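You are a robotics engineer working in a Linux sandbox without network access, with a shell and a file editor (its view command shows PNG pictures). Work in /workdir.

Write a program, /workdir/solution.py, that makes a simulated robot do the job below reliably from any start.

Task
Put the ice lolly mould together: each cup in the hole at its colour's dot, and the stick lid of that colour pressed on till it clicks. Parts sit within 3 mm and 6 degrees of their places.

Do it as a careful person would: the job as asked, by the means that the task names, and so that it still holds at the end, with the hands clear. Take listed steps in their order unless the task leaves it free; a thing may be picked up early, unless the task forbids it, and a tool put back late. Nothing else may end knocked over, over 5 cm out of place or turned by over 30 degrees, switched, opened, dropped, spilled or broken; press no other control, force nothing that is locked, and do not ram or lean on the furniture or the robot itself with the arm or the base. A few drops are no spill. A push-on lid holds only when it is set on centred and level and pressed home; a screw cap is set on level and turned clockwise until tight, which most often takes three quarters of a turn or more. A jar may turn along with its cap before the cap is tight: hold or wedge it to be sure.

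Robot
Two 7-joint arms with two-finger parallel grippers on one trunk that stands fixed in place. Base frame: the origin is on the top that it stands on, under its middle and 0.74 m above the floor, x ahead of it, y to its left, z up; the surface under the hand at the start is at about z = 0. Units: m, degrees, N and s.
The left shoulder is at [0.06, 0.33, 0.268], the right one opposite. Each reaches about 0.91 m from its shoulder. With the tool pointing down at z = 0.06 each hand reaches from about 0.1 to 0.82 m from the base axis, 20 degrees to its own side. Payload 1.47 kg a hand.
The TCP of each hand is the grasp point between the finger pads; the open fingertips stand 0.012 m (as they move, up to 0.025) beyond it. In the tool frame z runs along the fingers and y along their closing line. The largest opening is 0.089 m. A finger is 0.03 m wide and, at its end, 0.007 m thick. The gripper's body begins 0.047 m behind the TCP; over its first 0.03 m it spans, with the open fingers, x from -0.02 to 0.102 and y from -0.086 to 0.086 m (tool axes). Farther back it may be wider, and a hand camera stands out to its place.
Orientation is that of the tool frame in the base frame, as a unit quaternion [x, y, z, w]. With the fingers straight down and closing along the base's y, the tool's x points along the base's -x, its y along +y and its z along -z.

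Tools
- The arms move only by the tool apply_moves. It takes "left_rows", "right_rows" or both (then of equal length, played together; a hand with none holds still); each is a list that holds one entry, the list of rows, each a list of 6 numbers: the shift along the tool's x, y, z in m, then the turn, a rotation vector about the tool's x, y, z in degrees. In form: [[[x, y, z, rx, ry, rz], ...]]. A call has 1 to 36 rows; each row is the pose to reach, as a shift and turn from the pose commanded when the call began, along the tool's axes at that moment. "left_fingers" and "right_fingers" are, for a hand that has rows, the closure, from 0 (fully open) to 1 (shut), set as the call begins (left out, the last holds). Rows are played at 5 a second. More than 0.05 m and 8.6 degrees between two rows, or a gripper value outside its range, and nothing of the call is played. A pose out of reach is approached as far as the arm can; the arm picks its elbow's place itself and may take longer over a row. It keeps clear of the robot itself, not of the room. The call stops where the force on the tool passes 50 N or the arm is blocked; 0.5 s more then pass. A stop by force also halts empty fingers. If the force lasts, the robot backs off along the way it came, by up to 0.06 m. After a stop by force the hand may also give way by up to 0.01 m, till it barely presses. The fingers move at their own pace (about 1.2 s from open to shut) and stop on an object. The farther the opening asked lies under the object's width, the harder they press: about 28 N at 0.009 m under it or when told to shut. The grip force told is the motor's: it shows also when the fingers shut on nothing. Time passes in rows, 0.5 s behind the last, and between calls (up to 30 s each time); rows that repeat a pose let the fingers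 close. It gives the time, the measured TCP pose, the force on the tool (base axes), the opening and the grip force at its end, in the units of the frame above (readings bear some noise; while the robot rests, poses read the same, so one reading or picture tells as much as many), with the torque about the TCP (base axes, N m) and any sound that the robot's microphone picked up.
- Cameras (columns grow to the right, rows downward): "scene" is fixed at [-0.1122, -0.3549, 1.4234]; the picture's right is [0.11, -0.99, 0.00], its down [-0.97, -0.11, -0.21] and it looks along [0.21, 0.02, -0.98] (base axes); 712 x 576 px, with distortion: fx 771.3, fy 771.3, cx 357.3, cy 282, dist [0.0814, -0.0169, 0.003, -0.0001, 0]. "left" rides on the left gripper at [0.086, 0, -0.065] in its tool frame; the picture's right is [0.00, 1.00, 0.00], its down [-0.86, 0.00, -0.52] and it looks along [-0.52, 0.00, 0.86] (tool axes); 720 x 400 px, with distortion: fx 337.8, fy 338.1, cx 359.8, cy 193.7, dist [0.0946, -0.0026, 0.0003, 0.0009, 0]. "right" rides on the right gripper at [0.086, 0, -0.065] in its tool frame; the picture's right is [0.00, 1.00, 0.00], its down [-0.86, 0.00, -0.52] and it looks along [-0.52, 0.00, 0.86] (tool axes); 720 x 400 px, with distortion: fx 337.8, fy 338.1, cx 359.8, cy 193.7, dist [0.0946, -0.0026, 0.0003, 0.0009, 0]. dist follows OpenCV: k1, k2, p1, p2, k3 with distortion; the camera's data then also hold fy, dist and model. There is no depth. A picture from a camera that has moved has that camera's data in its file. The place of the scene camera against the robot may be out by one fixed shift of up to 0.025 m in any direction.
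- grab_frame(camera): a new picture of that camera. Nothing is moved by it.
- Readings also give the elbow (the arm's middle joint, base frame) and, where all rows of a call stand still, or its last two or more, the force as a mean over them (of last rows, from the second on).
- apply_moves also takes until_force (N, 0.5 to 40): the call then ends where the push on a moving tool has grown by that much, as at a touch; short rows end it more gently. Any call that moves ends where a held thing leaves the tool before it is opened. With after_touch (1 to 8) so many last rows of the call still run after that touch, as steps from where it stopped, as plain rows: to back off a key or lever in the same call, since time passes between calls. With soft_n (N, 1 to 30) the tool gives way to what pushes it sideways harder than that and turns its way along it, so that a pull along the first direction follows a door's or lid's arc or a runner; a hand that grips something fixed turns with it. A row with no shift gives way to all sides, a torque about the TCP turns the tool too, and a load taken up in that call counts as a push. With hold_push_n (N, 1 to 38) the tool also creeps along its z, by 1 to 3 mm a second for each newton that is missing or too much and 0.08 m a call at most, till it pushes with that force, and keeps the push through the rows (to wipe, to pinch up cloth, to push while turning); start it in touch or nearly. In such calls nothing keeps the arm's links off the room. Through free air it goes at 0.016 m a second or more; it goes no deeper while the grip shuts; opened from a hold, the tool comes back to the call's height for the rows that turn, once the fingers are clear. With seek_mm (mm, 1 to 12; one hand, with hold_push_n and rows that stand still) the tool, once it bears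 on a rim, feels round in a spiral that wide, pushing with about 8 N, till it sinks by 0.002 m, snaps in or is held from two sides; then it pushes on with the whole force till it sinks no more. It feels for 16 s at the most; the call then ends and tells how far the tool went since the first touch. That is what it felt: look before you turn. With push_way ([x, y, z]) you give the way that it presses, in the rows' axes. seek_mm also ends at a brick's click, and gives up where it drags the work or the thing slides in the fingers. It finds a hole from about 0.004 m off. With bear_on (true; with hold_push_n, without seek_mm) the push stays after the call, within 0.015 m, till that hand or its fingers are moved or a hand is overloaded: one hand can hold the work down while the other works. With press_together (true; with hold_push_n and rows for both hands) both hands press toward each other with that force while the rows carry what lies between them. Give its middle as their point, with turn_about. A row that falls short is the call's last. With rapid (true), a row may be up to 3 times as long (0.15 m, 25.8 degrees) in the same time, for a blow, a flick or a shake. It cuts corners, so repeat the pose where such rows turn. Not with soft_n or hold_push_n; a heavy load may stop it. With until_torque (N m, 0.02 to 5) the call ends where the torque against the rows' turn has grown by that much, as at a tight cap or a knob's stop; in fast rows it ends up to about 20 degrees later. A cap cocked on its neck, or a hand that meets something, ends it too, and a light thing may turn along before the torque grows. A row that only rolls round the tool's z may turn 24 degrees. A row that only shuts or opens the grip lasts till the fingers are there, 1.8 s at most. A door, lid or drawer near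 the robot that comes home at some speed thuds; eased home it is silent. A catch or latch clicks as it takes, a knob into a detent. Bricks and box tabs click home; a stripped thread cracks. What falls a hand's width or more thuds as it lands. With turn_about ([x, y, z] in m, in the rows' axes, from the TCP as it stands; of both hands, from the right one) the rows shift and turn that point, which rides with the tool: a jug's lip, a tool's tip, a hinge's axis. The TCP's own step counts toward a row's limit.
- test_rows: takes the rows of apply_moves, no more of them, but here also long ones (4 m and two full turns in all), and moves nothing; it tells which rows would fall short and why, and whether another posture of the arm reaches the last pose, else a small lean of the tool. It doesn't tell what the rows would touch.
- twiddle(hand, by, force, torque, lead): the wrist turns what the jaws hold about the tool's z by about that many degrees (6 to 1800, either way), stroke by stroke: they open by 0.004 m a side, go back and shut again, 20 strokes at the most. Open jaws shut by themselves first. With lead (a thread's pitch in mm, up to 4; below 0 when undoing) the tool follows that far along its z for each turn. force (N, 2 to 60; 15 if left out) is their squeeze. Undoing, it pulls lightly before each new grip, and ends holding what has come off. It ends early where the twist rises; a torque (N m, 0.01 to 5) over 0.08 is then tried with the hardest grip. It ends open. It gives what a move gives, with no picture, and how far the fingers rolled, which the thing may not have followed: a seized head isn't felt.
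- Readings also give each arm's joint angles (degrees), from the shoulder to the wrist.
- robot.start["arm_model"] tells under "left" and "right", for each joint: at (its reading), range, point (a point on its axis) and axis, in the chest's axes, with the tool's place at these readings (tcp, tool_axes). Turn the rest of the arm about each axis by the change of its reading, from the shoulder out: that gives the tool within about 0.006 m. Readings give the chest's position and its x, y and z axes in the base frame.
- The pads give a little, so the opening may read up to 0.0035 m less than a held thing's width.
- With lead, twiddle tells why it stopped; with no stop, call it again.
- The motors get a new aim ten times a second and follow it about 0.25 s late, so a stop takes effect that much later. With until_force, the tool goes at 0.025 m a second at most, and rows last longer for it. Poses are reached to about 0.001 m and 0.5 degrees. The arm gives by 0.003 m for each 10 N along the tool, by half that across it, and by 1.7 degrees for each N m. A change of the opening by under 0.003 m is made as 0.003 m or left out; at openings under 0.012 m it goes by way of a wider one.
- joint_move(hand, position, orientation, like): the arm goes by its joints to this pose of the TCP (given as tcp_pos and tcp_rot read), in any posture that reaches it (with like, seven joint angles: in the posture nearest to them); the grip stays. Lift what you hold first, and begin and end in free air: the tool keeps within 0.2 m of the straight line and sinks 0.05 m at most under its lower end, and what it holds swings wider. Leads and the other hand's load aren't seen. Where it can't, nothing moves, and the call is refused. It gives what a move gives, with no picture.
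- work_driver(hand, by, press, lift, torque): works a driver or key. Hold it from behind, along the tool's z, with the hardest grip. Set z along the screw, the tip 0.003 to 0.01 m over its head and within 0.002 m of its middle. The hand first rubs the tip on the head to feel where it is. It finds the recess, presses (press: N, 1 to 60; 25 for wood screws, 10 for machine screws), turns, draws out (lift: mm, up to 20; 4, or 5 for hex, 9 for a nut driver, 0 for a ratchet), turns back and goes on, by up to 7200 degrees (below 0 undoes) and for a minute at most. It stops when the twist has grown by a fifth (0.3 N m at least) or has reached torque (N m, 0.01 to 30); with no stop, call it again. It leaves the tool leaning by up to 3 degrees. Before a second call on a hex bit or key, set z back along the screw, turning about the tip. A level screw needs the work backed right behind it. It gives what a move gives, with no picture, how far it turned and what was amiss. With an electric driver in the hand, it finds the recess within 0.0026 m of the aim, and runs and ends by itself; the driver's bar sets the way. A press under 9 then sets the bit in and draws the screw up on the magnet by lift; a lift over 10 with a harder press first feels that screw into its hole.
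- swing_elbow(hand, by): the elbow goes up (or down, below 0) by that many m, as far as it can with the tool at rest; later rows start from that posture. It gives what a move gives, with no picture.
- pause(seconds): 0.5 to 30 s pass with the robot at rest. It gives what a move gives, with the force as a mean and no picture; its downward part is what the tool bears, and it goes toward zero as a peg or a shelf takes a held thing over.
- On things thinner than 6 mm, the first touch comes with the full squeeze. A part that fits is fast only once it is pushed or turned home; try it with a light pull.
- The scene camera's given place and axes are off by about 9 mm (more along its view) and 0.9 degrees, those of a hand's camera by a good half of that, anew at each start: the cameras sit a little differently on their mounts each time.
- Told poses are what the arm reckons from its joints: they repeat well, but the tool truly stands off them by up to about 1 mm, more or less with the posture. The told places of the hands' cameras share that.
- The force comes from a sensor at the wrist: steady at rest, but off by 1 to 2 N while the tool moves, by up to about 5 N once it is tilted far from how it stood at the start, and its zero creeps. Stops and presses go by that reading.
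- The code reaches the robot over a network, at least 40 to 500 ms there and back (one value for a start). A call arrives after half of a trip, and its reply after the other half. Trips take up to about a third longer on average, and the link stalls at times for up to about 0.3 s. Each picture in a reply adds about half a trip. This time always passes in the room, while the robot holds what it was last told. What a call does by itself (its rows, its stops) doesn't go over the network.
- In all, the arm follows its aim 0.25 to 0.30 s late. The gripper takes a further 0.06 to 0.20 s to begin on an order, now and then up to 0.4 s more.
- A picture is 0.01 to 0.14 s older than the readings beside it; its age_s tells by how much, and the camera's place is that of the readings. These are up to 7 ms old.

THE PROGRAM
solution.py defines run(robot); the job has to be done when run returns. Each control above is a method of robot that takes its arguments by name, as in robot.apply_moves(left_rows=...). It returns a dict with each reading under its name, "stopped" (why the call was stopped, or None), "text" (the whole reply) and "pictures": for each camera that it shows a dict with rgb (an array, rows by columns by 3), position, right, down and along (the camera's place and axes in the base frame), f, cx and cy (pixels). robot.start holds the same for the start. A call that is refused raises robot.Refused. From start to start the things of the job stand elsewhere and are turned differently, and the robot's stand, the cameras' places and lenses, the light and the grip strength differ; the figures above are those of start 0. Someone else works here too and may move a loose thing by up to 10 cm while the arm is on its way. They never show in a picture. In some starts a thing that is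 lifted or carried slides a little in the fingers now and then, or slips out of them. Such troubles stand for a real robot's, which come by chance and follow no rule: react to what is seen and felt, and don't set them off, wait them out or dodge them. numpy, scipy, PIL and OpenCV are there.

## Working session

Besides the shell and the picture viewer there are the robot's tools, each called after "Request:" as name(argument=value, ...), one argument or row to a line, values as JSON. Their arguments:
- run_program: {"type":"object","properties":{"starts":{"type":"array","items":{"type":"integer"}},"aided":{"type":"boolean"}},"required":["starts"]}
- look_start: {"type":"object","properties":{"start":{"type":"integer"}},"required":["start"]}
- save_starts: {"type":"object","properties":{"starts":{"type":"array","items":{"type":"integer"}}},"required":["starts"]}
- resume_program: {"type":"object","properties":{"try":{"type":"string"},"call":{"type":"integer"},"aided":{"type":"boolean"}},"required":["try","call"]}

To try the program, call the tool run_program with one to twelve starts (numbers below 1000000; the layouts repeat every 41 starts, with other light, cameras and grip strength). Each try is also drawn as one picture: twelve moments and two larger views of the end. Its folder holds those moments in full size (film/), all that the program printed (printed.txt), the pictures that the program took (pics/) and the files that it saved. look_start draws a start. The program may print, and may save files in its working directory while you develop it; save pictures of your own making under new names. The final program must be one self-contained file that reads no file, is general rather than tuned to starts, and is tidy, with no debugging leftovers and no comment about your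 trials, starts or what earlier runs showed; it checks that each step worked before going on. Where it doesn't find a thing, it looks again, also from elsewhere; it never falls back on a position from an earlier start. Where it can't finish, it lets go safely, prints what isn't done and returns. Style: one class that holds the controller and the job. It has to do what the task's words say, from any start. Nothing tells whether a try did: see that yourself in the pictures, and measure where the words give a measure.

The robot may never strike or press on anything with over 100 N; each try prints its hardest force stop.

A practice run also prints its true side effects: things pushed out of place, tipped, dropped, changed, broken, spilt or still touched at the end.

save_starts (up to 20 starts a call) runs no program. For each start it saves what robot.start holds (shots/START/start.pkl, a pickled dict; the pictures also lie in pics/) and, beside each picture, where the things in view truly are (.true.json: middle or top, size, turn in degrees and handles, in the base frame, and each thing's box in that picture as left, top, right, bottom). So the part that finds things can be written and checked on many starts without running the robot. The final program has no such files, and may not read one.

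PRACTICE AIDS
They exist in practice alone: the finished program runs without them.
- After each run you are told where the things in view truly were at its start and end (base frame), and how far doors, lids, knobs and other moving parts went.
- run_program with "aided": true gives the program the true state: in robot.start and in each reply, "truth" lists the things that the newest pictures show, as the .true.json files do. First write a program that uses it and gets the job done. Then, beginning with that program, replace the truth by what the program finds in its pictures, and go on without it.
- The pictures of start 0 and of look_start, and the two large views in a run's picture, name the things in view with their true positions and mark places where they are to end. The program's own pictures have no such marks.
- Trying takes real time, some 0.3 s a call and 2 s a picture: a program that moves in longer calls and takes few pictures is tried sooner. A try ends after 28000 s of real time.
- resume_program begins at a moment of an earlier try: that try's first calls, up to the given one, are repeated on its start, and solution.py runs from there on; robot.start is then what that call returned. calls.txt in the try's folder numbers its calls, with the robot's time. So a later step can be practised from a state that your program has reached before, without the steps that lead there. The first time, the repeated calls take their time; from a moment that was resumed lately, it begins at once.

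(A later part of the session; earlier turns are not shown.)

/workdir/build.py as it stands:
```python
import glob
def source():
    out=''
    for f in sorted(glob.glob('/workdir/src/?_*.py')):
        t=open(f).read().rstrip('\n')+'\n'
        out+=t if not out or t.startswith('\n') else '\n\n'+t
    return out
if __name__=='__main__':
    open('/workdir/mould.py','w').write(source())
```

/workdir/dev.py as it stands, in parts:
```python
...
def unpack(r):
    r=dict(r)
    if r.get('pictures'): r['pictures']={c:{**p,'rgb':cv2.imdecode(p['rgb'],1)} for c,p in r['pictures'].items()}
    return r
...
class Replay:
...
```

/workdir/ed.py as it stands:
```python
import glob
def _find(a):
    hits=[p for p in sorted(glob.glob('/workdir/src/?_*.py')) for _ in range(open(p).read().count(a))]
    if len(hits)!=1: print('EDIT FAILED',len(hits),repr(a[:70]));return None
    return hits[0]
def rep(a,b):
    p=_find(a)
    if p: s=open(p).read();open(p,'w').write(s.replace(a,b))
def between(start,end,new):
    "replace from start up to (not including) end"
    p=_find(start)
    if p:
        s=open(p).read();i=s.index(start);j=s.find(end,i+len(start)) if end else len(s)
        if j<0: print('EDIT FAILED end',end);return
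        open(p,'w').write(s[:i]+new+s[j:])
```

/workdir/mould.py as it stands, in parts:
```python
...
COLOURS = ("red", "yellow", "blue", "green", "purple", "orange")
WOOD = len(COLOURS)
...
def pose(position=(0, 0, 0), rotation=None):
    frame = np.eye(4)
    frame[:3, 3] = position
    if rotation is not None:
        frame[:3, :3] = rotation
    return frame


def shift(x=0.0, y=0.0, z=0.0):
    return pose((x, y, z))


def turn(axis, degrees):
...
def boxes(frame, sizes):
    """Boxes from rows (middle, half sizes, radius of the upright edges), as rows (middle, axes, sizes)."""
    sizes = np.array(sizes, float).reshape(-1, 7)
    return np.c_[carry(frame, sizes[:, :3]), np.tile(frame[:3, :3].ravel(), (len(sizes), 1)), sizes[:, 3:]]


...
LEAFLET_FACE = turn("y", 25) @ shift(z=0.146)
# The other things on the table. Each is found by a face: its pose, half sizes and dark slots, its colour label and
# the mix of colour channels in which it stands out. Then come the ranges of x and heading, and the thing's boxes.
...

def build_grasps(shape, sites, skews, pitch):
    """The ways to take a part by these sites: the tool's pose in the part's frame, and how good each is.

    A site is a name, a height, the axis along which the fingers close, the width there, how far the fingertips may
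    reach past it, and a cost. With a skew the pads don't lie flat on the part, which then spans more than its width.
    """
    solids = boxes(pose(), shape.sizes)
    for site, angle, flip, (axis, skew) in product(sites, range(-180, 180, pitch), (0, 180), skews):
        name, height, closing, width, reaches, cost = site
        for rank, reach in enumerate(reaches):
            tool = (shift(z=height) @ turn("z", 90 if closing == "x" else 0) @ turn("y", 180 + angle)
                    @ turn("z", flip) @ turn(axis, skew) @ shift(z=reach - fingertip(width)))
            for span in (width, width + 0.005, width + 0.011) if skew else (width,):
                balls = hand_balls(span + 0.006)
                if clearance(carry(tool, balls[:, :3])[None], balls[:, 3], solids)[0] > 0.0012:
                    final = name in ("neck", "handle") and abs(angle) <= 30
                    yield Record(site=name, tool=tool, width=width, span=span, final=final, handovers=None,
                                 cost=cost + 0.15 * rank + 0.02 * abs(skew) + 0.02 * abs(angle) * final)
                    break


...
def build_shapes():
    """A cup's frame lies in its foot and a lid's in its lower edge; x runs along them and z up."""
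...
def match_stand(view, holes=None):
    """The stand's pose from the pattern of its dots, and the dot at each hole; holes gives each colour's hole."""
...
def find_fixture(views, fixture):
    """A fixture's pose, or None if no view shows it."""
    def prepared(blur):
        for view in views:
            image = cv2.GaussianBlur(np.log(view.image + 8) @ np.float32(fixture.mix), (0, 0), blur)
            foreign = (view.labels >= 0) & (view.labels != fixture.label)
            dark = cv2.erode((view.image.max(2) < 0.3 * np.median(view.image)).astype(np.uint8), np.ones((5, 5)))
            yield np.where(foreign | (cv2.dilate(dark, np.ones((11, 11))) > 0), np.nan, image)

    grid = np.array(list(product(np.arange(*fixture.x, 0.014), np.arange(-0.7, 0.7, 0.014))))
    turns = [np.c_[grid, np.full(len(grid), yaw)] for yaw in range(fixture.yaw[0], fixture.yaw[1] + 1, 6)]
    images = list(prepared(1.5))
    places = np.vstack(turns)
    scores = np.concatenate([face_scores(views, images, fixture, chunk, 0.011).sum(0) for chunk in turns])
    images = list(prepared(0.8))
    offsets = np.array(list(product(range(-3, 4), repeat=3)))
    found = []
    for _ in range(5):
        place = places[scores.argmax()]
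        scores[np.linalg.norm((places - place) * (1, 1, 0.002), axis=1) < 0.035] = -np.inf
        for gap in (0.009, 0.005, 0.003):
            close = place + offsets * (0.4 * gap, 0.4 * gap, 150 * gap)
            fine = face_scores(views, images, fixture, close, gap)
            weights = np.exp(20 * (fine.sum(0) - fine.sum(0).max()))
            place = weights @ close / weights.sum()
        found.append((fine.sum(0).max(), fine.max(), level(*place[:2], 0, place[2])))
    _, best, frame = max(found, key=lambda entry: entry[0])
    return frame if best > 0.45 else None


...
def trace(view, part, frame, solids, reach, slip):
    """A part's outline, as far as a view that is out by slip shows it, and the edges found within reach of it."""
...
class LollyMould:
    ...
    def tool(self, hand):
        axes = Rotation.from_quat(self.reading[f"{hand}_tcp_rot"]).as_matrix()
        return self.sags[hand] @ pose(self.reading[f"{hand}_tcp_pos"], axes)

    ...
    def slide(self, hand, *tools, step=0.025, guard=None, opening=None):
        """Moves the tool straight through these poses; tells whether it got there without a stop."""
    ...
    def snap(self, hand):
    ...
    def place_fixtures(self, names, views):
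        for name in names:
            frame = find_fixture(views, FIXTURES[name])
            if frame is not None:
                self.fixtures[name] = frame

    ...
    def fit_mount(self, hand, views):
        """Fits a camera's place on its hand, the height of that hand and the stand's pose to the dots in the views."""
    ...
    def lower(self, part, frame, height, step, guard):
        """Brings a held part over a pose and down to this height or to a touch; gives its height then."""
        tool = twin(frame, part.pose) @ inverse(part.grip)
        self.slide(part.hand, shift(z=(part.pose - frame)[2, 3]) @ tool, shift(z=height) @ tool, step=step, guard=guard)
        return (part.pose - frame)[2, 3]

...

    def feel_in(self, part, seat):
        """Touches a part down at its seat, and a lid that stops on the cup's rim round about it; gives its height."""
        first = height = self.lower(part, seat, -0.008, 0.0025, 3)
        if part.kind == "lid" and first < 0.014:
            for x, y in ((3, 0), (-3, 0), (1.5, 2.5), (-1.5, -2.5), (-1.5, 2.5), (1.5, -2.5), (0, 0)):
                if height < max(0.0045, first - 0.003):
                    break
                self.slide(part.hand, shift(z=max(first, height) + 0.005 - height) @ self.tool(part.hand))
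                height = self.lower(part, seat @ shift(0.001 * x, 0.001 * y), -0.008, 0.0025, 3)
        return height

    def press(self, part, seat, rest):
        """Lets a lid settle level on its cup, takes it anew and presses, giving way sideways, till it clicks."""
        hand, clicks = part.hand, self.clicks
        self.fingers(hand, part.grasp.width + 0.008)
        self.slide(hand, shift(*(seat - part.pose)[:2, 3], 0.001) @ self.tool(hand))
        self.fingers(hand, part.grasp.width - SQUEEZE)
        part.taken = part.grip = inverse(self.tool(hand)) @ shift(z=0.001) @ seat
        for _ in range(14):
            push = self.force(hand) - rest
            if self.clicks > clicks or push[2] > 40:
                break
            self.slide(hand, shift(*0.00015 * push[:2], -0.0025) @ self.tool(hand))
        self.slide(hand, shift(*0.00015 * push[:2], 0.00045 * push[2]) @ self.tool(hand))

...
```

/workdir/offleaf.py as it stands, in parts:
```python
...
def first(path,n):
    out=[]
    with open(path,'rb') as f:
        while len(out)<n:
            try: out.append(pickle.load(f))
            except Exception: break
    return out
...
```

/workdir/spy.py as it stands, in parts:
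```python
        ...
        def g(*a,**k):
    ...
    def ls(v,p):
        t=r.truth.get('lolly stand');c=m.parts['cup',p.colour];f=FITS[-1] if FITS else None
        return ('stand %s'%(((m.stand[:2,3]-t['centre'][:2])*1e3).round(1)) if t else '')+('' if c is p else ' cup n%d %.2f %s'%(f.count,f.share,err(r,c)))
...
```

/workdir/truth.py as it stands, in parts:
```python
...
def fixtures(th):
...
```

```bash
cd /workdir && cat > /tmp/e10.py <<'E'
from ed import *
between('''    def feel_in(self''','''    def press(self''','''    def feel_in(self, part, seat):
        """Touches a part down at its seat, and a lid that stops on the cup's rim round about it; gives its height."""
        def touch(offset):
            self.slide(part.hand, shift(z=heights[0, 0] + 0.005 - (part.pose - seat)[2, 3]) @ self.tool(part.hand))
            return self.lower(part, seat @ shift(*0.001 * np.array(offset)), -0.008, 0.0025, 3)

        heights = {(0, 0): self.lower(part, seat, -0.008, 0.0025, 3)}
        if part.kind == "cup" or not 0.0045 < heights[0, 0] < 0.014:
            return heights[0, 0]
        for offset in ((3, 0), (-3, 0), (1.5, 2.5), (-1.5, -2.5), (-1.5, 2.5), (1.5, -2.5)):
            heights[offset] = touch(offset)
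            if heights[offset] < heights[0, 0] - 0.003:
                return heights[offset]
        return touch(min(heights, key=heights.get))

''')
rep('''    return frame if best > 0.45 else None''','''    return frame if best > fixture.least else None''')
between('''# The other things on the table.''','''

def build_grasps''','''# The other things on the table. Each is found by a face: its pose, half sizes and dark slots, its colour label, the
# mix of colour channels in which it stands out, and the least score for that. Then come the ranges of x and heading,
# and the thing's boxes.
FIXTURES = {
    "leaflet": Record(face=LEAFLET_FACE @ turn("y", -90), half=(0.146, 0.21), slots=[], label=-1, mix=(0.5, 0.5, 0),
                      least=0.3, x=(0.42, 0.62), yaw=(-18, 18),
                      solids=[(LEAFLET_FACE, (0.02, 0, 0, 0.021, 0.212, 0.148, 0)),
                              (pose(), (0.13, 0, 0.08, 0.065, 0.212, 0.08, 0))]),
    "block": Record(face=shift(z=0.056), half=(0.1, 0.08), slots=[], label=WOOD, mix=(1.5, 0, -0.8), least=0.45,
                    x=(0.1, 0.56), yaw=(-90, 84), solids=[(pose(), (0, 0, 0.028, 0.1, 0.08, 0.028, 0))]),
    "drainer": Record(face=shift(z=0.024), half=(0.1, 0.08), slots=list(product((-0.07, 0, 0.07), (-0.043, 0.043))),
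                      label=-1, mix=(0.4, 0.4, 0.2), least=0.45, x=(0.1, 0.56), yaw=(-90, 84),
                      solids=[(pose(), (0, 0, 0.012, 0.1, 0.08, 0.012, 0))]),
    "carton": Record(face=shift(z=0.055) @ turn("y", -90), half=(0.055, 0.1075), slots=[],
                     label=COLOURS.index("orange"), mix=(0.5, 0, -0.35), least=0.45, x=(0.54, 0.7), yaw=(-24, 24),
                     solids=[(pose(), (0.028, 0, 0.06, 0.035, 0.115, 0.06, 0))])}
''')
E
PYTHONPATH=. python /tmp/e10.py; python build.py; cat > offsurvey.py <<'E'
"replays the survey of logged runs: fixture scores and errors, calibration residuals"
from offleaf import *
S=[];fs=mould.face_scores;ff=mould.find_fixture;ls=mould.least_squares;out=[]
def spyfs(v,i,f,p,g):
    s=fs(v,i,f,p,g)
    if len(p)==343: S.append(s)
    return s
def spyff(V,F):
    S.clear();f=ff(V,F);n=[k for k,v in FIXTURES.items() if v is F][0];t=fixtures(r.truth).get(n)
    G=[S[k+2] for k in range(0,15,3)];g=max(G,key=lambda g:g.sum(0).max())
    out.append('%s %.2f %s'%(n[:2],g.max(),'NONE' if f is None else '?' if t is None else '%.0f'%(np.linalg.norm((f-t)[:2,3])*1e3)));return f
def spyls(*a,**k):
    f=ls(*a,**k);out.append('cal n%d %.2f'%((len(f.fun)-9)/2,np.median(abs(f.fun))));return f
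mould.face_scores=spyfs;mould.find_fixture=spyff;mould.least_squares=spyls
sh=build_shapes();mould.build_shapes=lambda:sh
for p in sorted(sum([glob.glob('runs/%s*/log.pkl'%a) for a in sys.argv[2:]],[]))[int(sys.argv[1])::2]:
    r=Replay.__new__(Replay);r.log=first(p,140);r.start=unpack(r.log[0][2]);r.n=0;r.truth={};out.clear()
    for x in r.log:
        if isinstance(x[2],dict):
            for t in x[2].get('truth') or []: r.truth.setdefault(t['name'],t)
    m=LollyMould(r)
    # feed the logged pictures in order, whatever moves lie between
    def grab(camera):
        while True:
            r.n+=1;name,kw,x=r.log[r.n]
            if name=='grab_frame': return unpack(x)
            if isinstance(x,dict) and 'left_tcp_pos' in x: m.reading=x
    r.grab_frame=grab
    tr=[l.split() for l in open(os.path.dirname(p)+'/trace.txt') if 'fit_mount' in l]
    for _ in range(4): m.snap([x for x in r.log[r.n+1:] if x[0]=='grab_frame'][0][1]['camera'])
    m.place_fixtures(['leaflet'],m.views)
    for l in tr:
        while r.n<int(l[0]) and any(x[0]=='grab_frame' for x in r.log[r.n+1:int(l[0])+1]): m.snap([x for x in r.log[r.n+1:] if x[0]=='grab_frame'][0][1]['camera'])
        if m.stand is None: m.stand=max((match_stand(v) for v in m.views),key=lambda x:len(x[1]))[0]
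        m.fit_mount(l[3],[v for v in m.views if v.hand==l[3]])
    m.place_fixtures(FIXTURES,[v for v in m.views if v.camera[2,3]>.35])
    print(p[5:-8],' | '.join(out),flush=True)
E
(timeout 570 python offsurvey.py 0 017 018 020 022 & timeout 570 python offsurvey.py 1 017 018 020 022; wait) | sort
```

```text
017_start0 le 0.71 2 | cal n52 0.12 | cal n40 0.15 | le 0.72 2 | bl 0.92 1 | dr 0.61 1 | ca 0.72 4
017_start1 le 0.71 7 | cal n56 0.18 | cal n28 0.09 | le 0.64 1 | bl 0.83 2 | dr 0.72 1 | ca 0.73 8
017_start3 le 0.61 7 | cal n40 0.09 | cal n47 0.21 | le 0.58 2 | bl 0.92 1 | dr 0.79 1 | ca 0.69 7
017_start8 le 0.70 4 | cal n53 0.21 | cal n44 0.18 | le 0.70 2 | bl 0.72 2 | dr 0.78 1 | ca 0.71 5
018_start17 le 0.75 5 | cal n57 0.11 | cal n43 0.15 | le 0.72 2 | bl 0.96 0 | dr 0.82 3 | ca 0.78 6
018_start2 le 0.57 5 | cal n48 0.18 | cal n39 0.08 | le 0.61 4 | bl 0.83 1 | dr 0.66 2 | ca 0.70 5
018_start20 le 0.55 4 | cal n51 0.13 | cal n41 0.08 | le 0.57 2 | bl 0.83 1 | dr 0.80 1 | ca 0.77 4
018_start27 le 0.62 12 | cal n48 0.12 | cal n48 0.09 | le 0.62 1 | bl 0.81 1 | dr 0.78 2 | ca 0.73 2
018_start31 le 0.70 9 | cal n42 0.20 | cal n51 0.17 | le 0.64 4 | bl 0.80 2 | dr 0.65 2 | ca 0.56 5
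020_start14 le 0.51 20 | cal n40 0.09 | cal n46 0.15 | le 0.62 2 | bl 0.91 1 | dr 0.78 2 | ca 0.69 4
020_start18 le 0.62 9 | cal n43 0.16 | cal n39 0.08 | le 0.60 1 | bl 0.96 0 | dr 0.67 2 | ca 0.77 5
020_start2 le 0.56 5 | cal n51 0.15 | cal n39 0.12 | le 0.59 2 | bl 0.83 0 | dr 0.65 2 | ca 0.69 4
020_start20 le 0.56 4 | cal n50 0.05 | cal n40 0.11 | le 0.58 2 | bl 0.88 0 | dr 0.80 0 | ca 0.74 5
020_start32 le 0.57 10 | cal n32 0.13 | cal n46 0.07 | le 0.69 1 | bl 0.96 1 | dr 0.79 1 | ca 0.75 4
020_start5 le 0.57 4 | cal n48 0.10 | cal n49 0.10 | le 0.62 1 | bl 0.79 1 | dr 0.81 1 | ca 0.71 3
022_start12 le 0.70 1 | cal n41 0.12 | cal n48 0.13 | le 0.63 2 | bl 0.96 1 | dr 0.79 2 | ca 0.82 2
022_start13 le 0.60 7 | cal n40 0.12 | cal n42 0.16 | le 0.60 2 | bl 0.83 1 | dr 0.82 1 | ca 0.71 6
022_start15 le 0.43 15 | cal n50 0.21 | le 0.55 1 | bl 0.88 1 | dr 0.72 16 | ca 0.67 19
022_start16 le 0.57 6 | cal n55 0.12 | cal n51 0.11 | le 0.62 2 | bl 0.83 1 | dr 0.64 1 | ca 0.70 3
022_start19 le 0.60 6 | cal n49 0.08 | cal n46 0.10 | le 0.62 2 | bl 0.75 1 | dr 0.72 2 | ca 0.71 3
022_start21 le 0.58 6 | cal n38 0.08 | cal n52 0.15 | le 0.58 1 | bl 1.00 1 | dr 0.79 2 | ca 0.28 NONE
```

```bash
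cd /workdir && ls && wc -l src/* && cat src/e_sight.py
```

```text
__pycache__
build.py
cal0.py
calls.py
col0.py
dev.py
diag.py
diag2.py
diag3.py
ed.py
ex.py
g1.py
hard.py
harness.py
kin0.py
mould.py
offcal.py
offleaf.py
offparts.py
offplan.py
offsurvey.py
offview.py
ov.py
pic.py
pics
probe.py
rp.py
runs
shape0.py
shape1.py
sheet.py
shots
slips.py
solution.py
spy.py
src
start0
stats.py
t.py
truth.py
util.py
   113 src/a_geometry.py
   347 src/b_models.py
   431 src/c_vision.py
   288 src/d_control.py
   295 src/e_sight.py
   197 src/f_plan.py
   311 src/g_job.py
  1982 total

    # ------------------------------------------------------------ pictures

    def screens(self, hand, tool=None, posture=None):
        """Boxes for the robot itself, as it hides things from this hand's camera."""
        found = []
        for side in HANDS:
            arm, own = self.arms[side], side == hand and tool is not None
            links = arm_balls(arm, np.array([posture if own else self.joints(side)]))[0][0]
            sizes = np.c_[links, np.outer(arm.radii, (1, 1, 0.85, 0.9))]
            found += [boxes(pose(), sizes[arm.links < 6] if side == hand else sizes),
                      hand_boxes(tool if own else self.tool(side), self.width(side))]
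        return np.vstack(found)

    def snap(self, hand):
        picture = self.robot.grab_frame(camera=hand)["pictures"][hand]
        axes = Rotation.from_matrix(np.c_[picture["right"], picture["down"], picture["along"]]).as_matrix()
        view = Record(hand=hand, told=pose(picture["position"], axes), image=balance(picture["rgb"]),
                      focal=np.array([picture["f"], picture.get("fy", picture["f"])]),
                      middle=np.array([picture["cx"], picture["cy"]]) - 0.5, screens=self.screens(hand),
                      dist=np.array(picture.get("dist", np.zeros(5)), float), tool=self.tool(hand))
        view.camera = self.sags[hand] @ view.told @ self.mounts[hand]
        view.parts = {key: boxes(part.pose, part.shape.sizes) for key, part in self.parts.items()
                      if part.pose is not None}
        view.loads = [key for key, part in self.parts.items() if part.hand]
        view.labels = classify(view.image)
        view.dots = find_dots(view)
        self.views = self.views[-39:] + [view]
        for part in self.parts.values():
            if part.pose is None:
                part.views = part.views[-39:] + [view]
        return view

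    def viewpoints(self, hand, points, distance, yaws, pitches):
        """Postures from which a hand's camera looks at one of these points from this far, with their costs."""
        aims = list(product(points, yaws, pitches))
        tools = np.array([level(*point, yaw) @ turn("y", 180 + pitch) @ turn("y", -LENS_TILT) @ shift(z=-distance)
                          @ turn("y", LENS_TILT) @ shift(*-LENS) for point, yaw, pitch in aims])
        index, postures, strains = self.reach(hand, tools[:, None])
        costs = strains + 0.003 * np.linalg.norm((postures[:, 0] - self.joints(hand)) * JOINT_WEIGHTS, axis=1)
        order = np.argsort(costs)
        solids, other = self.solids(), self.body(OTHER[hand], self.joints(OTHER[hand]))
        found = {}
        for _ in range(3):
            firsts = order[np.unique(index[order], return_index=True)[1]]
            if len(firsts):
                free = firsts[self.travel_room(hand, postures[firsts, 0], solids, other) > 0.004]
                found.update({index[k]: k for k in free})
                order = order[~np.isin(order, firsts) & ~np.isin(index[order], list(found))]
        return [Record(posture=postures[k, 0], tool=tools[number], yaw=aims[number][1], pitch=aims[number][2],
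                       cost=costs[k]) for number, k in found.items()]

    def in_sight(self, hand, spot, points):
        """Which of the points a camera would show from a viewpoint."""
        camera = spot.tool @ shift(*LENS) @ turn("y", -LENS_TILT)
        x, y, depth = carry(inverse(camera), points).T
        shown = (np.abs(x) < 0.5 * depth) & (np.abs(y) < 0.9 * depth) & (np.hypot(y, depth) < 0.62)
        if shown.any():
            screens = np.vstack([self.screens(hand, spot.tool, spot.posture), self.solids(*self.parts.values())])
            shown[shown] = ~blocked(camera[:3, 3], points[shown], screens)
        return shown

    def sweep(self, hand, points, worth, distance, least):
        """Takes pictures of the points of the table that are worth most, and lowers their worth."""
        self.park(OTHER[hand])
        self.rise(hand)
        while worth.sum() > least:
            targets = self.random.choice(len(points), min(16, (worth > 0).sum()), False, worth / worth.sum())
            spots = self.viewpoints(hand, np.clip(points[targets], (0.05, -0.7, 0), (0.5, 0.6, 1)), distance,
                                    (-15, 15, 90, 180, -90), (25, 5))
            shown = [self.in_sight(hand, spot, points) for spot in spots]
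            gains = [worth[seen].sum() / (1 + 0.5 * spot.cost) for spot, seen in zip(spots, shown)]
            if not spots or max(gains) < least:
                return
            best = int(np.argmax(gains))
            worth[shown[best]] *= 0.15
            self.travel(hand, spots[best].posture)
            yield self.snap(hand)

    # ------------------------------------------------------------ the survey

    def overlook(self):
        """Pictures of the whole table from high up, from right to left."""
        views = []
        for hand, y in (("right", -0.45), ("right", -0.1), ("left", 0.05), ("left", 0.33)):
            self.park(OTHER[hand])
            spots = self.viewpoints(hand, [(0.42, y, 0)], 0.66, (165, 180, 195), (38,))
            if spots:
                self.travel(hand, min(spots, key=lambda spot: spot.cost).posture)
                views.append(self.snap(hand))
        return views

    def survey(self):
        """Finds the stand and the fixtures and calibrates the cameras."""
        for hand in HANDS:
            self.slide(hand, shift(z=max(0.36 - self.tool(hand)[2, 3], 0)) @ self.tool(hand), step=0.04)
        self.place_fixtures(["leaflet"], self.overlook())
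        self.left_wall = max(self.left_wall, (find_table_edge(self.views[-1]) or 0) + 0.08)
        for distance in (0.41, 0.3):
            for _ in self.scan(self.table_worth(), distance, 12):
                pass
            frame, dots = max((match_stand(view) for view in self.views), key=lambda match: len(match[1]))
            if len(dots) >= 4:
                self.stand = frame
                break
        else:
            raise RuntimeError("the stand was not found")
        for hand in HANDS[::-1]:
            if not any(self.calibrate(hand, distance) for distance in (0.24, 0.28, 0.21)):
                raise RuntimeError(f"the {hand} camera could not be calibrated")
        self.place_fixtures(FIXTURES, [view for view in self.views if view.camera[2, 3] > 0.35])

    def table_worth(self):
        return np.where(TABLE[:, 0] < 0.1, 0.3, 1) * (TABLE[:, 1] < self.left_wall - 0.06)

    def scan(self, worth, distance, least):
        """Takes pictures of the table where it is worth it, with each hand on its own side."""
        for hand in HANDS:
            own = TABLE[:, 1] * self.arms[hand].side > -0.1
            left = worth * own
            yield from self.sweep(hand, TABLE, left, distance, least)
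            worth[own] = left[own]

    def place_fixtures(self, names, views):
        for name in names:
            frame = find_fixture(views, FIXTURES[name])
            if frame is not None:
                self.fixtures[name] = frame

    def calibrate(self, hand, distance):
        """Looks at the stand's dots from several sides; tells whether that shows how the camera sits on its hand."""
        self.park(OTHER[hand])
        dots = carry(self.stand, DOTS)
        aims = dots.mean(0) + 0.1 * np.array([(0, 0, 0), (1, 0, 0), (-1, 0, 0), (0, 1, 0), (0, -1, 0)])
        spots = [spot for spot in self.viewpoints(hand, aims, distance, range(-180, 180, 30), (28, 0))
                 if self.in_sight(hand, spot, dots).sum() >= 5]
        traits = np.array([[*carry(inverse(spot.tool), dots.mean(0)) / 0.1, *spot.tool[:3, 0], *spot.tool[:3, 2] * 2]
                           for spot in spots])
        costs, gaps, used = np.array([spot.cost for spot in spots]), np.full(len(spots), 3.0), []
        while len(used) < min(6, len(spots)):
            used.append(int(np.argmax(gaps - 0.5 * costs)))
            gaps = np.minimum(gaps, np.linalg.norm(traits - traits[used[-1]], axis=1))
        for k in sorted(set(used), key=lambda k: spots[k].posture[6]):
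            self.travel(hand, spots[k].posture)
            self.snap(hand)
        return self.fit_mount(hand, [view for view in self.views if view.hand == hand])

    def fit_mount(self, hand, views):
        """Fits a camera's place on its hand, the height of that hand and the stand's pose to the dots in the views."""
        sightings = []
        for view in views[::-1]:
            frame, dots = match_stand(view, self.holes)
            if len(dots) >= 4 and not sightings:
                self.stand = frame
            if len(dots) >= 3 and np.all(np.less(apart(twin(frame, self.stand), self.stand), (0.025, 4))):
                turned = twin(frame, self.stand) is not frame
                sightings += [(view, len(DOTS) - 1 - hole if turned else hole, dot) for hole, dot in dots.items()]
        votes = np.zeros((len(COLOURS), len(DOTS)))
        for _, hole, dot in sightings:
            votes[dot.colour, hole] += 1
        holes = linear_sum_assignment(-votes)[1]
        sightings = [(view, hole, dot) for view, hole, dot in sightings if dot.whole and holes[dot.colour] == hole]
        if len(sightings) < 18 or (votes.max(1) > 0).sum() < len(COLOURS) - 1:
            return False

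        def misfit(values):
            cameras = {id(view): Record(**{**vars(view), "camera": view.told @ nudge(values[:6])}) for view in views}
            dots = carry(self.stand @ level(*values[6:]), DOTS)
            return np.concatenate([project(cameras[id(view)], dots[hole]) - dot.pixel for view, hole, dot in sightings]
                                  + [0.25 * values[:9] / (0.006, 0.006, 0.008, 0.01, 0.01, 0.01, 1, 1, 0.0015)])

        fit = least_squares(misfit, np.zeros(10), x_scale=[0.01] * 9 + [1], loss="cauchy", f_scale=0.7)
        if np.median(np.abs(fit.fun)) > 0.5:
            return False
        self.stand = shift(z=-fit.x[8]) @ self.stand @ level(*fit.x[6:])
        self.holes, self.mounts[hand], self.sags[hand] = holes, nudge(fit.x[:6]), shift(z=-fit.x[8])
        for view in self.views:
            view.camera = self.sags[view.hand] @ view.told @ self.mounts[view.hand]
        return True

    # ------------------------------------------------------------ keeping track of the parts

    def covers(self, *but):
        """Boxes for the things that can hide a part."""
        solids = self.solids(*but)
        return solids[solids[:, 12:15].max(1) < 0.45]

    def lose(self, part, views=()):
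        part.last, part.views = part.last if part.pose is None else part.pose, list(views)
        part.pose, part.hand, part.done, part.misses = None, None, False, []

    def check_seat(self, part):
        """Marks a part as done if it sits in its place."""
        seat = twin(self.seat(part), part.pose)
        gap = np.linalg.norm(carry(part.pose, part.shape.middle) - carry(seat, part.shape.middle))
        part.done = (part.kind == "cup" or part.clicked) and gap < 0.005 and apart(part.pose, seat)[1] < 9
        if part.done:
            part.pose = seat

    def missing(self):
        return [part for part in self.parts.values() if part.pose is None and part.searches < 2]

    def locate(self):
        """Looks for the missing parts in the pictures taken since they went missing."""
        prints = np.vstack([swollen(MAST, 0.008)] + [
            boxes(frame @ offset, size) for name, frame in self.fixtures.items() if name in ("leaflet", "carton")
            for offset, size in FIXTURES[name].solids])
        for colour in {part.colour for part in self.missing()}:
            parts = [part for part in self.missing() if part.colour == colour]
            views = min((part.views for part in parts), key=len)
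            for kind, fit in find_parts(views, parts, self.covers(), prints).items():
                part = self.parts[kind, colour]
                part.pose, part.views = fit.pose, fit.views
                self.check_seat(part)

    def search(self):
        """Looks for the missing parts: in the pictures there are, then round where they were, then everywhere."""
        self.locate()
        for distance, radius in ((0.3, 0.17), (0.38, 2), (0.27, 2)):
            if self.missing():
                gaps = [np.ones(len(TABLE)) if part.last is None else
                        np.linalg.norm((TABLE - part.last[:3, 3])[:, :2], axis=1) for part in self.missing()]
                for _ in self.scan(self.table_worth() * (np.min(gaps, axis=0) < radius), distance, 3):
                    self.locate()
                    if not self.missing():
                        break
        for part in self.missing():
            part.searches += 1

    def track_stand(self, view):
        """Follows the stand by its dots."""
        frame, dots = match_stand(view, self.holes)
        whole = [hole for hole, dot in dots.items() if dot.whole]
        if len(whole) < 2 or np.linalg.norm(view.camera[:3, 3] - frame[:3, 3]) > 0.45:
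            return
        frame = align(DOTS[whole], on_plane(view, [dots[hole].pixel for hole in whole], PLATE))
        if np.any(np.greater(apart(frame, self.stand), (0.005, 3))):
            if len(dots) < 3:
                return
            for part in self.parts.values():
                if part.done:
                    part.pose, part.views = frame @ inverse(self.stand) @ part.pose, []
        self.stand = frame

    def track(self, part, view, closely):
        """Checks that a part is still where it was and, if closely, measures it."""
        covers = self.covers(part)
        hits, misses = np.sum(evidence([view], part, carry(part.pose, part.shape.filling), covers), axis=1)
        if misses > max(40, 3 * hits):
            self.lose(part, [view])
        elif closely:
            fit = fit_part([view], part, part.pose, covers, (0.004, 0.004, 0.002, 3, 3, 6))
            if fit.count >= 30 and fit.share < 0.55:
                self.lose(part, [view])
            elif fit.count >= 30:
                still = np.all(np.less(apart(fit.pose, part.pose), (0.005, 6)))
                part.views = part.views[-3:] + [view] if still else [view]
                part.pose = fit_part(part.views, part, fit.pose, covers, (0.004, 0.004, 0.002, 4, 4, 8)).pose
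                self.check_seat(part)

    def track_load(self, part, views):
        """Measures how a part sits in the fingers; raises if it isn't there."""
        if not self.gripping(part.hand):
            self.lose(part, views)
            raise RuntimeError(f"the {part.name} has slipped out of the hand")
        tool, covers = self.tool(part.hand), self.covers(part)
        taken = tool @ part.taken
        fit = fit_part(views, part, part.pose, covers, GRIP_PLAY, tool, taken)
        slid = np.linalg.norm(fit.middle - carry(taken, part.shape.middle)) > 0.0015 or apart(fit.pose, taken)[1] > 2.5
        if slid or fit.share < 0.7 or len(views) > 1:
            guesses = [fit.pose] + [tool @ shift(x, 0, z) @ part.taken for x, z in product((-0.005, 0.005), repeat=2)]
            fits = [fit_part(views, part, guess, covers, SLIDE_PLAY, tool, taken) for guess in guesses]
            fit = max(fits, key=lambda fit: min(fit.count, 40) * fit.share - 0.3 * apart(fit.pose, taken)[1])
            if fit.count < 25 or fit.share < 0.6:
                swings = np.array([turn("y", angle) @ part.taken for angle in range(-90, 91, 10)])
                fit = max((fit_part(views, part, guess, covers, SLIDE_PLAY, tool)
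                           for guess in guess_poses(views, part, covers, tool, swings, (0.02, 0, 0.02))),
                          key=merit, default=fit)
                if fit.count < 50 or fit.share < 0.72:
                    return
            part.taken = inverse(tool) @ fit.pose
        part.pose, part.grip = fit.pose, inverse(tool) @ fit.pose

    def look(self, hand, point=None):
        """Takes a picture and brings all that it shows up to date, closely what is near the point."""
        view = self.snap(hand)
        self.track_stand(view)
        if self.load(hand):
            self.track_load(self.load(hand), [view])
        for part in self.parts.values():
            if part.pose is not None and not part.hand:
                near = point is not None and np.linalg.norm((carry(part.pose, part.shape.middle) - point)[:2]) < 0.1
                self.track(part, view, near and not part.done)
        self.locate()
        return view
```

```bash
cd /workdir && cat src/g_job.py
```

```text
    # ------------------------------------------------------------ the steps of the job

    def middle(self, part):
        if part.pose is None:
            raise RuntimeError(f"the {part.name} is no longer where it was")
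        return carry(part.pose, part.shape.middle)

    def hover(self, hand, posture):
        """Brings a hand to a posture from which it goes down; tells whether it was there already."""
        if self.departure(hand, posture) < 0.04 and apart(self.tool(hand), tool_at(self.arms[hand], posture))[1] < 20:
            return True
        self.park(OTHER[hand])
        self.rise(hand)
        self.travel(hand, posture)
        return False

    def take(self, hand, part, grasp):
        """Feels forward to a grasp and shuts the fingers; opens them again and raises if they don't hold the part."""
        tool, opening = part.pose @ grasp.tool, self.width(hand)
        self.slide(hand, tool @ shift(z=-0.03), tool, step=0.006, guard=4)
        short = apart(self.tool(hand), tool)[0]
        if short < 0.004:
            self.fingers(hand, grasp.width - SQUEEZE)
        fitting = grasp.width - 0.0045 < self.width(hand) < grasp.span + 0.0035
        if not (short < 0.004 and fitting and self.gripping(hand)):
            part.misses.append((hand, grasp))
            self.fingers(hand, opening)
            self.slide(hand, self.tool(hand) @ shift(z=short - 0.045), step=0.012)
            raise RuntimeError(f"the {hand} hand missed the {part.name}")
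        # The pads draw the part to their middle; only its place along them is kept.
        off = inverse(self.tool(hand)) @ tool
        part.hand, part.grasp = hand, grasp
        part.taken = part.grip = shift(off[0, 3], 0, off[2, 3]) @ inverse(grasp.tool)
        part.pose = self.tool(hand) @ part.grip

    def pick(self, part, onward=None):
        plan = self.plan_pick(part, onward)
        for attempt in range(5):
            if plan is None:
                self.lose(part)
                raise RuntimeError(f"no hand gets at the {part.name}")
            if self.hover(plan.hand, plan.above) and attempt:
                break
            self.fingers(plan.hand, plan.opening)
            self.look(plan.hand, self.middle(part))
            self.middle(part)
            plan = self.plan_pick(part, onward, plan)
        else:
            raise RuntimeError(f"no steady plan for taking the {part.name}")
        hand, (tool, near, above) = plan.hand, plan.path
        self.slide(hand, above, opening=plan.opening)
        if not self.slide(hand, near, step=0.01, guard=6):
            part.misses.append((hand, plan.grasp))
            raise RuntimeError(f"the {hand} hand met something on its way to the {part.name}")
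        self.look(hand, self.middle(part))
        if part.pose is None or np.any(np.greater(apart(part.pose @ plan.grasp.tool, tool), (0.006, 8))):
            raise RuntimeError(f"the {part.name} is no longer where it was")
        self.take(hand, part, plan.grasp)
        self.rise(hand)
        self.look(hand)

    def close_in(self, part, onward, grasp):
        """Measures a held part from where the free hand waits, and takes it by this grasp or one like it."""
        taker, views = OTHER[part.hand], [self.snap(part.hand)]
        for back in (0.04, None):
            views.append(self.snap(taker))
            self.track_load(part, views)
            turns = np.array([apart(part.pose @ other.tool, self.tool(taker))[1] if other.width == grasp.width
                              else np.inf for other in part.shape.grasps])
            costs = np.where(turns < 20, self.taking_costs(part, onward) + 0.02 * turns, np.inf)
            if not np.isfinite(costs.min()):
                raise RuntimeError(f"the {part.name} has slid in the fingers")
            grasp = part.shape.grasps[costs.argmin()]
            if back:
                self.slide(taker, part.pose @ grasp.tool @ shift(z=-back), step=0.01, guard=6)
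        self.take(taker, part, grasp)

    def hand_over(self, part, onward):
        giver, taker, opening = part.hand, OTHER[part.hand], self.width(part.hand) + HANDOVER_OPENING
        self.park(taker)
        plan = self.plan_handover(part, onward)
        self.travel(giver, plan.meet)
        self.fingers(taker, plan.grasp.width + HANDOVER_OPENING)
        self.travel(taker, plan.wait)
        try:
            self.close_in(part, onward, plan.grasp)
        except RuntimeError:
            self.slide(taker, tool_at(self.arms[taker], plan.wait), step=0.012, guard=6)
            self.park(taker)
            raise
        self.fingers(giver, opening)
        self.slide(giver, self.tool(giver) @ shift(z=-HANDOVER_GAP), step=0.012)
        self.park(giver)
        self.look(taker)

    def let_go(self, part, frame):
        """Opens the fingers on a part that now rests at this pose, leaves it and looks at it."""
        hand = part.hand
        part.hand, part.pose, part.views, part.misses = None, frame, [], []
        self.fingers(hand, self.width(hand) + 0.012)
        self.slide(hand, self.tool(hand) @ shift(z=-0.04), step=0.012)
        self.rise(hand)
        self.look(hand, self.middle(part))

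    def lower(self, part, frame, height, step, guard):
        """Brings a held part over a pose and down to this height or to a touch; gives its height then."""
        tool = twin(frame, part.pose) @ inverse(part.grip)
        self.slide(part.hand, shift(z=(part.pose - frame)[2, 3]) @ tool, shift(z=height) @ tool, step=step, guard=guard)
        return (part.pose - frame)[2, 3]

    def set_down(self, part):
        put = self.plan_set_down(part)
        self.hover(part.hand, put.above)
        self.look(part.hand)
        self.lower(part, put.target, 0.02, 0.01, 4)
        self.lower(part, put.target, -0.01, 0.004, 3)
        self.let_go(part, part.pose)

    def feel_in(self, part, seat):
        """Touches a part down at its seat, and a lid that stops on the cup's rim round about it; gives its height."""
        def touch(offset):
            self.slide(part.hand, shift(z=heights[0, 0] + 0.005 - (part.pose - seat)[2, 3]) @ self.tool(part.hand))
            return self.lower(part, seat @ shift(*0.001 * np.array(offset)), -0.008, 0.0025, 3)

        heights = {(0, 0): self.lower(part, seat, -0.008, 0.0025, 3)}
        if part.kind == "cup" or not 0.0045 < heights[0, 0] < 0.014:
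            return heights[0, 0]
        for offset in ((3, 0), (-3, 0), (1.5, 2.5), (-1.5, -2.5), (-1.5, 2.5), (1.5, -2.5)):
            heights[offset] = touch(offset)
            if heights[offset] < heights[0, 0] - 0.003:
                return heights[offset]
        return touch(min(heights, key=heights.get))

    def press(self, part, seat, rest):
        """Lets a lid settle level on its cup, takes it anew and presses, giving way sideways, till it clicks."""
        hand, clicks = part.hand, self.clicks
        self.fingers(hand, part.grasp.width + 0.008)
        self.slide(hand, shift(*(seat - part.pose)[:2, 3], 0.001) @ self.tool(hand))
        self.fingers(hand, part.grasp.width - SQUEEZE)
        part.taken = part.grip = inverse(self.tool(hand)) @ shift(z=0.001) @ seat
        for _ in range(14):
            push = self.force(hand) - rest
            if self.clicks > clicks or push[2] > 40:
                break
            self.slide(hand, shift(*0.00015 * push[:2], -0.0025) @ self.tool(hand))
        self.slide(hand, shift(*0.00015 * push[:2], 0.00045 * push[2]) @ self.tool(hand))

    def insert(self, part):
        """Lowers a held part from over its seat into it; tells whether it was left there."""
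        hand, lid, clear, clicks = part.hand, part.kind == "lid", 0.065, self.clicks
        self.lower(part, self.seat(part), clear, 0.015, 6)
        aim = self.tool(hand)
        self.look_at_seat(part)
        seat = twin(self.seat(part), part.pose)
        if np.any(np.greater(apart(shift(z=clear) @ seat @ inverse(part.grip), aim), (0.008, 8))):
            return False
        rest = self.force(hand)
        height = self.lower(part, seat, 0.015, 0.005, 4)
        if height < 0.018:
            height = self.feel_in(part, seat)
        if lid and height < 0.008 and self.clicks == clicks:
            self.press(part, seat, rest)
        part.clicked = lid and self.clicks > clicks
        part.done = part.clicked or not lid and abs(height) < 0.0025 and self.gripping(hand)
        if part.clicked or not lid and height < 0.012:
            self.let_go(part, seat)
            if part.pose is not None:
                self.check_seat(part)
            return True
        self.slide(hand, shift(z=clear - height) @ self.tool(hand), step=0.012)
        return False

    def look_at_seat(self, part):
        """Measures a held part and its seat."""
        view, cup = self.look(part.hand), self.parts["cup", part.colour]
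        if part is not cup:
            if not cup.done:
                raise RuntimeError(f"the {cup.name} is no longer in its hole")
            fit = fit_part([view], cup, cup.pose, self.covers(cup), (0.0015, 0.0015, 0.0003, 0.3, 0.3, 2.5),
                           anchor=twin(self.seat(cup), cup.pose))
            if fit.count > 30 and fit.share > 0.6:
                cup.pose = fit.pose

    def install(self, part, onward):
        """Takes a part to its seat."""
        self.pick(part, onward)
        looked, setbacks = False, 0
        for _ in range(12):
            put = part.grasp.final and next(self.plan_seating(part.hand, part, [part.grip], part.grasp.width), None)
            if not put:
                looked = False
                try:
                    self.hand_over(part, onward)
                except RuntimeError as trouble:
                    setbacks += 1
                    if not part.hand or not self.gripping(part.hand) or setbacks > 2:
                        raise
                    print(trouble)
            elif not self.hover(part.hand, put.above) or not looked:
                self.look_at_seat(part)
                looked = True
            elif self.insert(part):
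                return
            else:
                self.rise(part.hand)
                looked, setbacks = False, setbacks + 1
                if setbacks > 2:
                    break
        raise RuntimeError(f"the {part.name} did not go in")

    def in_the_stand(self, part):
        envelope = boxes(self.stand, (0, 0, 0.07, *STAND[0][3:5], 0.07, 0))
        return box_distances(carry(part.pose, part.shape.skin), envelope).min() < 0

    def ready(self, part):
        """Whether a part's seat is there and free."""
        seat = boxes(self.seat(part), part.shape.sizes)
        return (part.kind == "cup" or self.parts["cup", part.colour].done) and not any(
            box_distances(carry(other.pose, other.shape.skin), seat).min() < 0.002
            for other in self.parts.values() if other is not part and other.pose is not None and not other.done)

    def next_part(self):
        """What lies in the stand comes first, then the cups and then the lids; what gave trouble waits a while."""
        def turn_of(part):
            group = 0 if self.in_the_stand(part) else 1 if part.kind == "cup" else 2
            return group, part.failures // 2, ORDER[part.kind].index(COLOURS[part.colour])

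        return min((part for part in self.parts.values() if part.pose is not None and not part.done
                    and part.failures < 6 and (self.ready(part) or self.in_the_stand(part))), key=turn_of, default=None)

    def work_on(self, part):
        """Seats a part or, if that can't be done from where it lies or fails repeatedly, moves it to a free place."""
        onward = self.ready(part) and part.failures != 3 and self.onward_costs(part)
        if onward and self.plan_pick(part, onward):
            self.install(part, onward)
        elif part.failures >= 2 or self.in_the_stand(part):
            self.pick(part)
            self.set_down(part)

    def recover(self):
        """Leaves both hands empty and over the things."""
        for hand in HANDS:
            self.rise(hand)
        for part in [self.load(hand) for hand in HANDS if self.load(hand)]:
            for _ in range(2):
                try:
                    if part.hand and self.gripping(part.hand):
                        self.set_down(part)
                except RuntimeError as trouble:
                    print(trouble)
            if part.hand and self.gripping(part.hand):
                self.lower(part, shift(z=-part.pose[2, 3]) @ part.pose, -0.02, 0.012, 3)
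                self.let_go(part, part.pose)
            elif part.hand:
                self.lose(part)

    def attempt(self, step, *arguments):
        """Does a step; if anything goes wrong in it, says so and frees the hands."""
        for action in (lambda: step(*arguments), self.recover, self.recover):
            try:
                return action()
            except Exception as trouble:
                print(trouble)

    def inspect(self):
        """Looks the stand over."""
        hand = "left" if self.stand[1, 3] > 0 else "right"
        self.park(OTHER[hand])
        self.rise(hand)
        spots = self.viewpoints(hand, [carry(self.stand, PLATE * UP)], 0.28, range(-180, 180, 30), (28, 10))
        if spots:
            self.travel(hand, min(spots, key=lambda spot: spot.cost).posture)
            self.look(hand)

    def start_afresh(self):
        """Forgets where the loose things are, and looks over the table again."""
        for hand in HANDS:
            self.park(hand)
        for part in self.parts.values():
            if not part.done:
                self.lose(part)
                part.searches, part.failures = 0, 0
        self.place_fixtures(("block", "drainer"), self.overlook())

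    def assemble(self):
        self.survey()
        for number in range(3):
            if number:
                self.attempt(self.start_afresh)
            while True:
                self.attempt(self.search)
                part = self.next_part()
                if part is None:
                    break
                self.attempt(self.work_on, part)
                part.failures += not part.done
            self.attempt(self.inspect)
            if all(part.done for part in self.parts.values()):
                return

    def run(self):
        self.attempt(self.assemble)
        for hand in HANDS:
            self.attempt(self.park, hand)
        undone = [part.name for part in self.parts.values() if not part.done]
        print("Not done: " + ", ".join(undone) if undone else "The mould is put together.")


def run(robot):
    LollyMould(robot).run()
```

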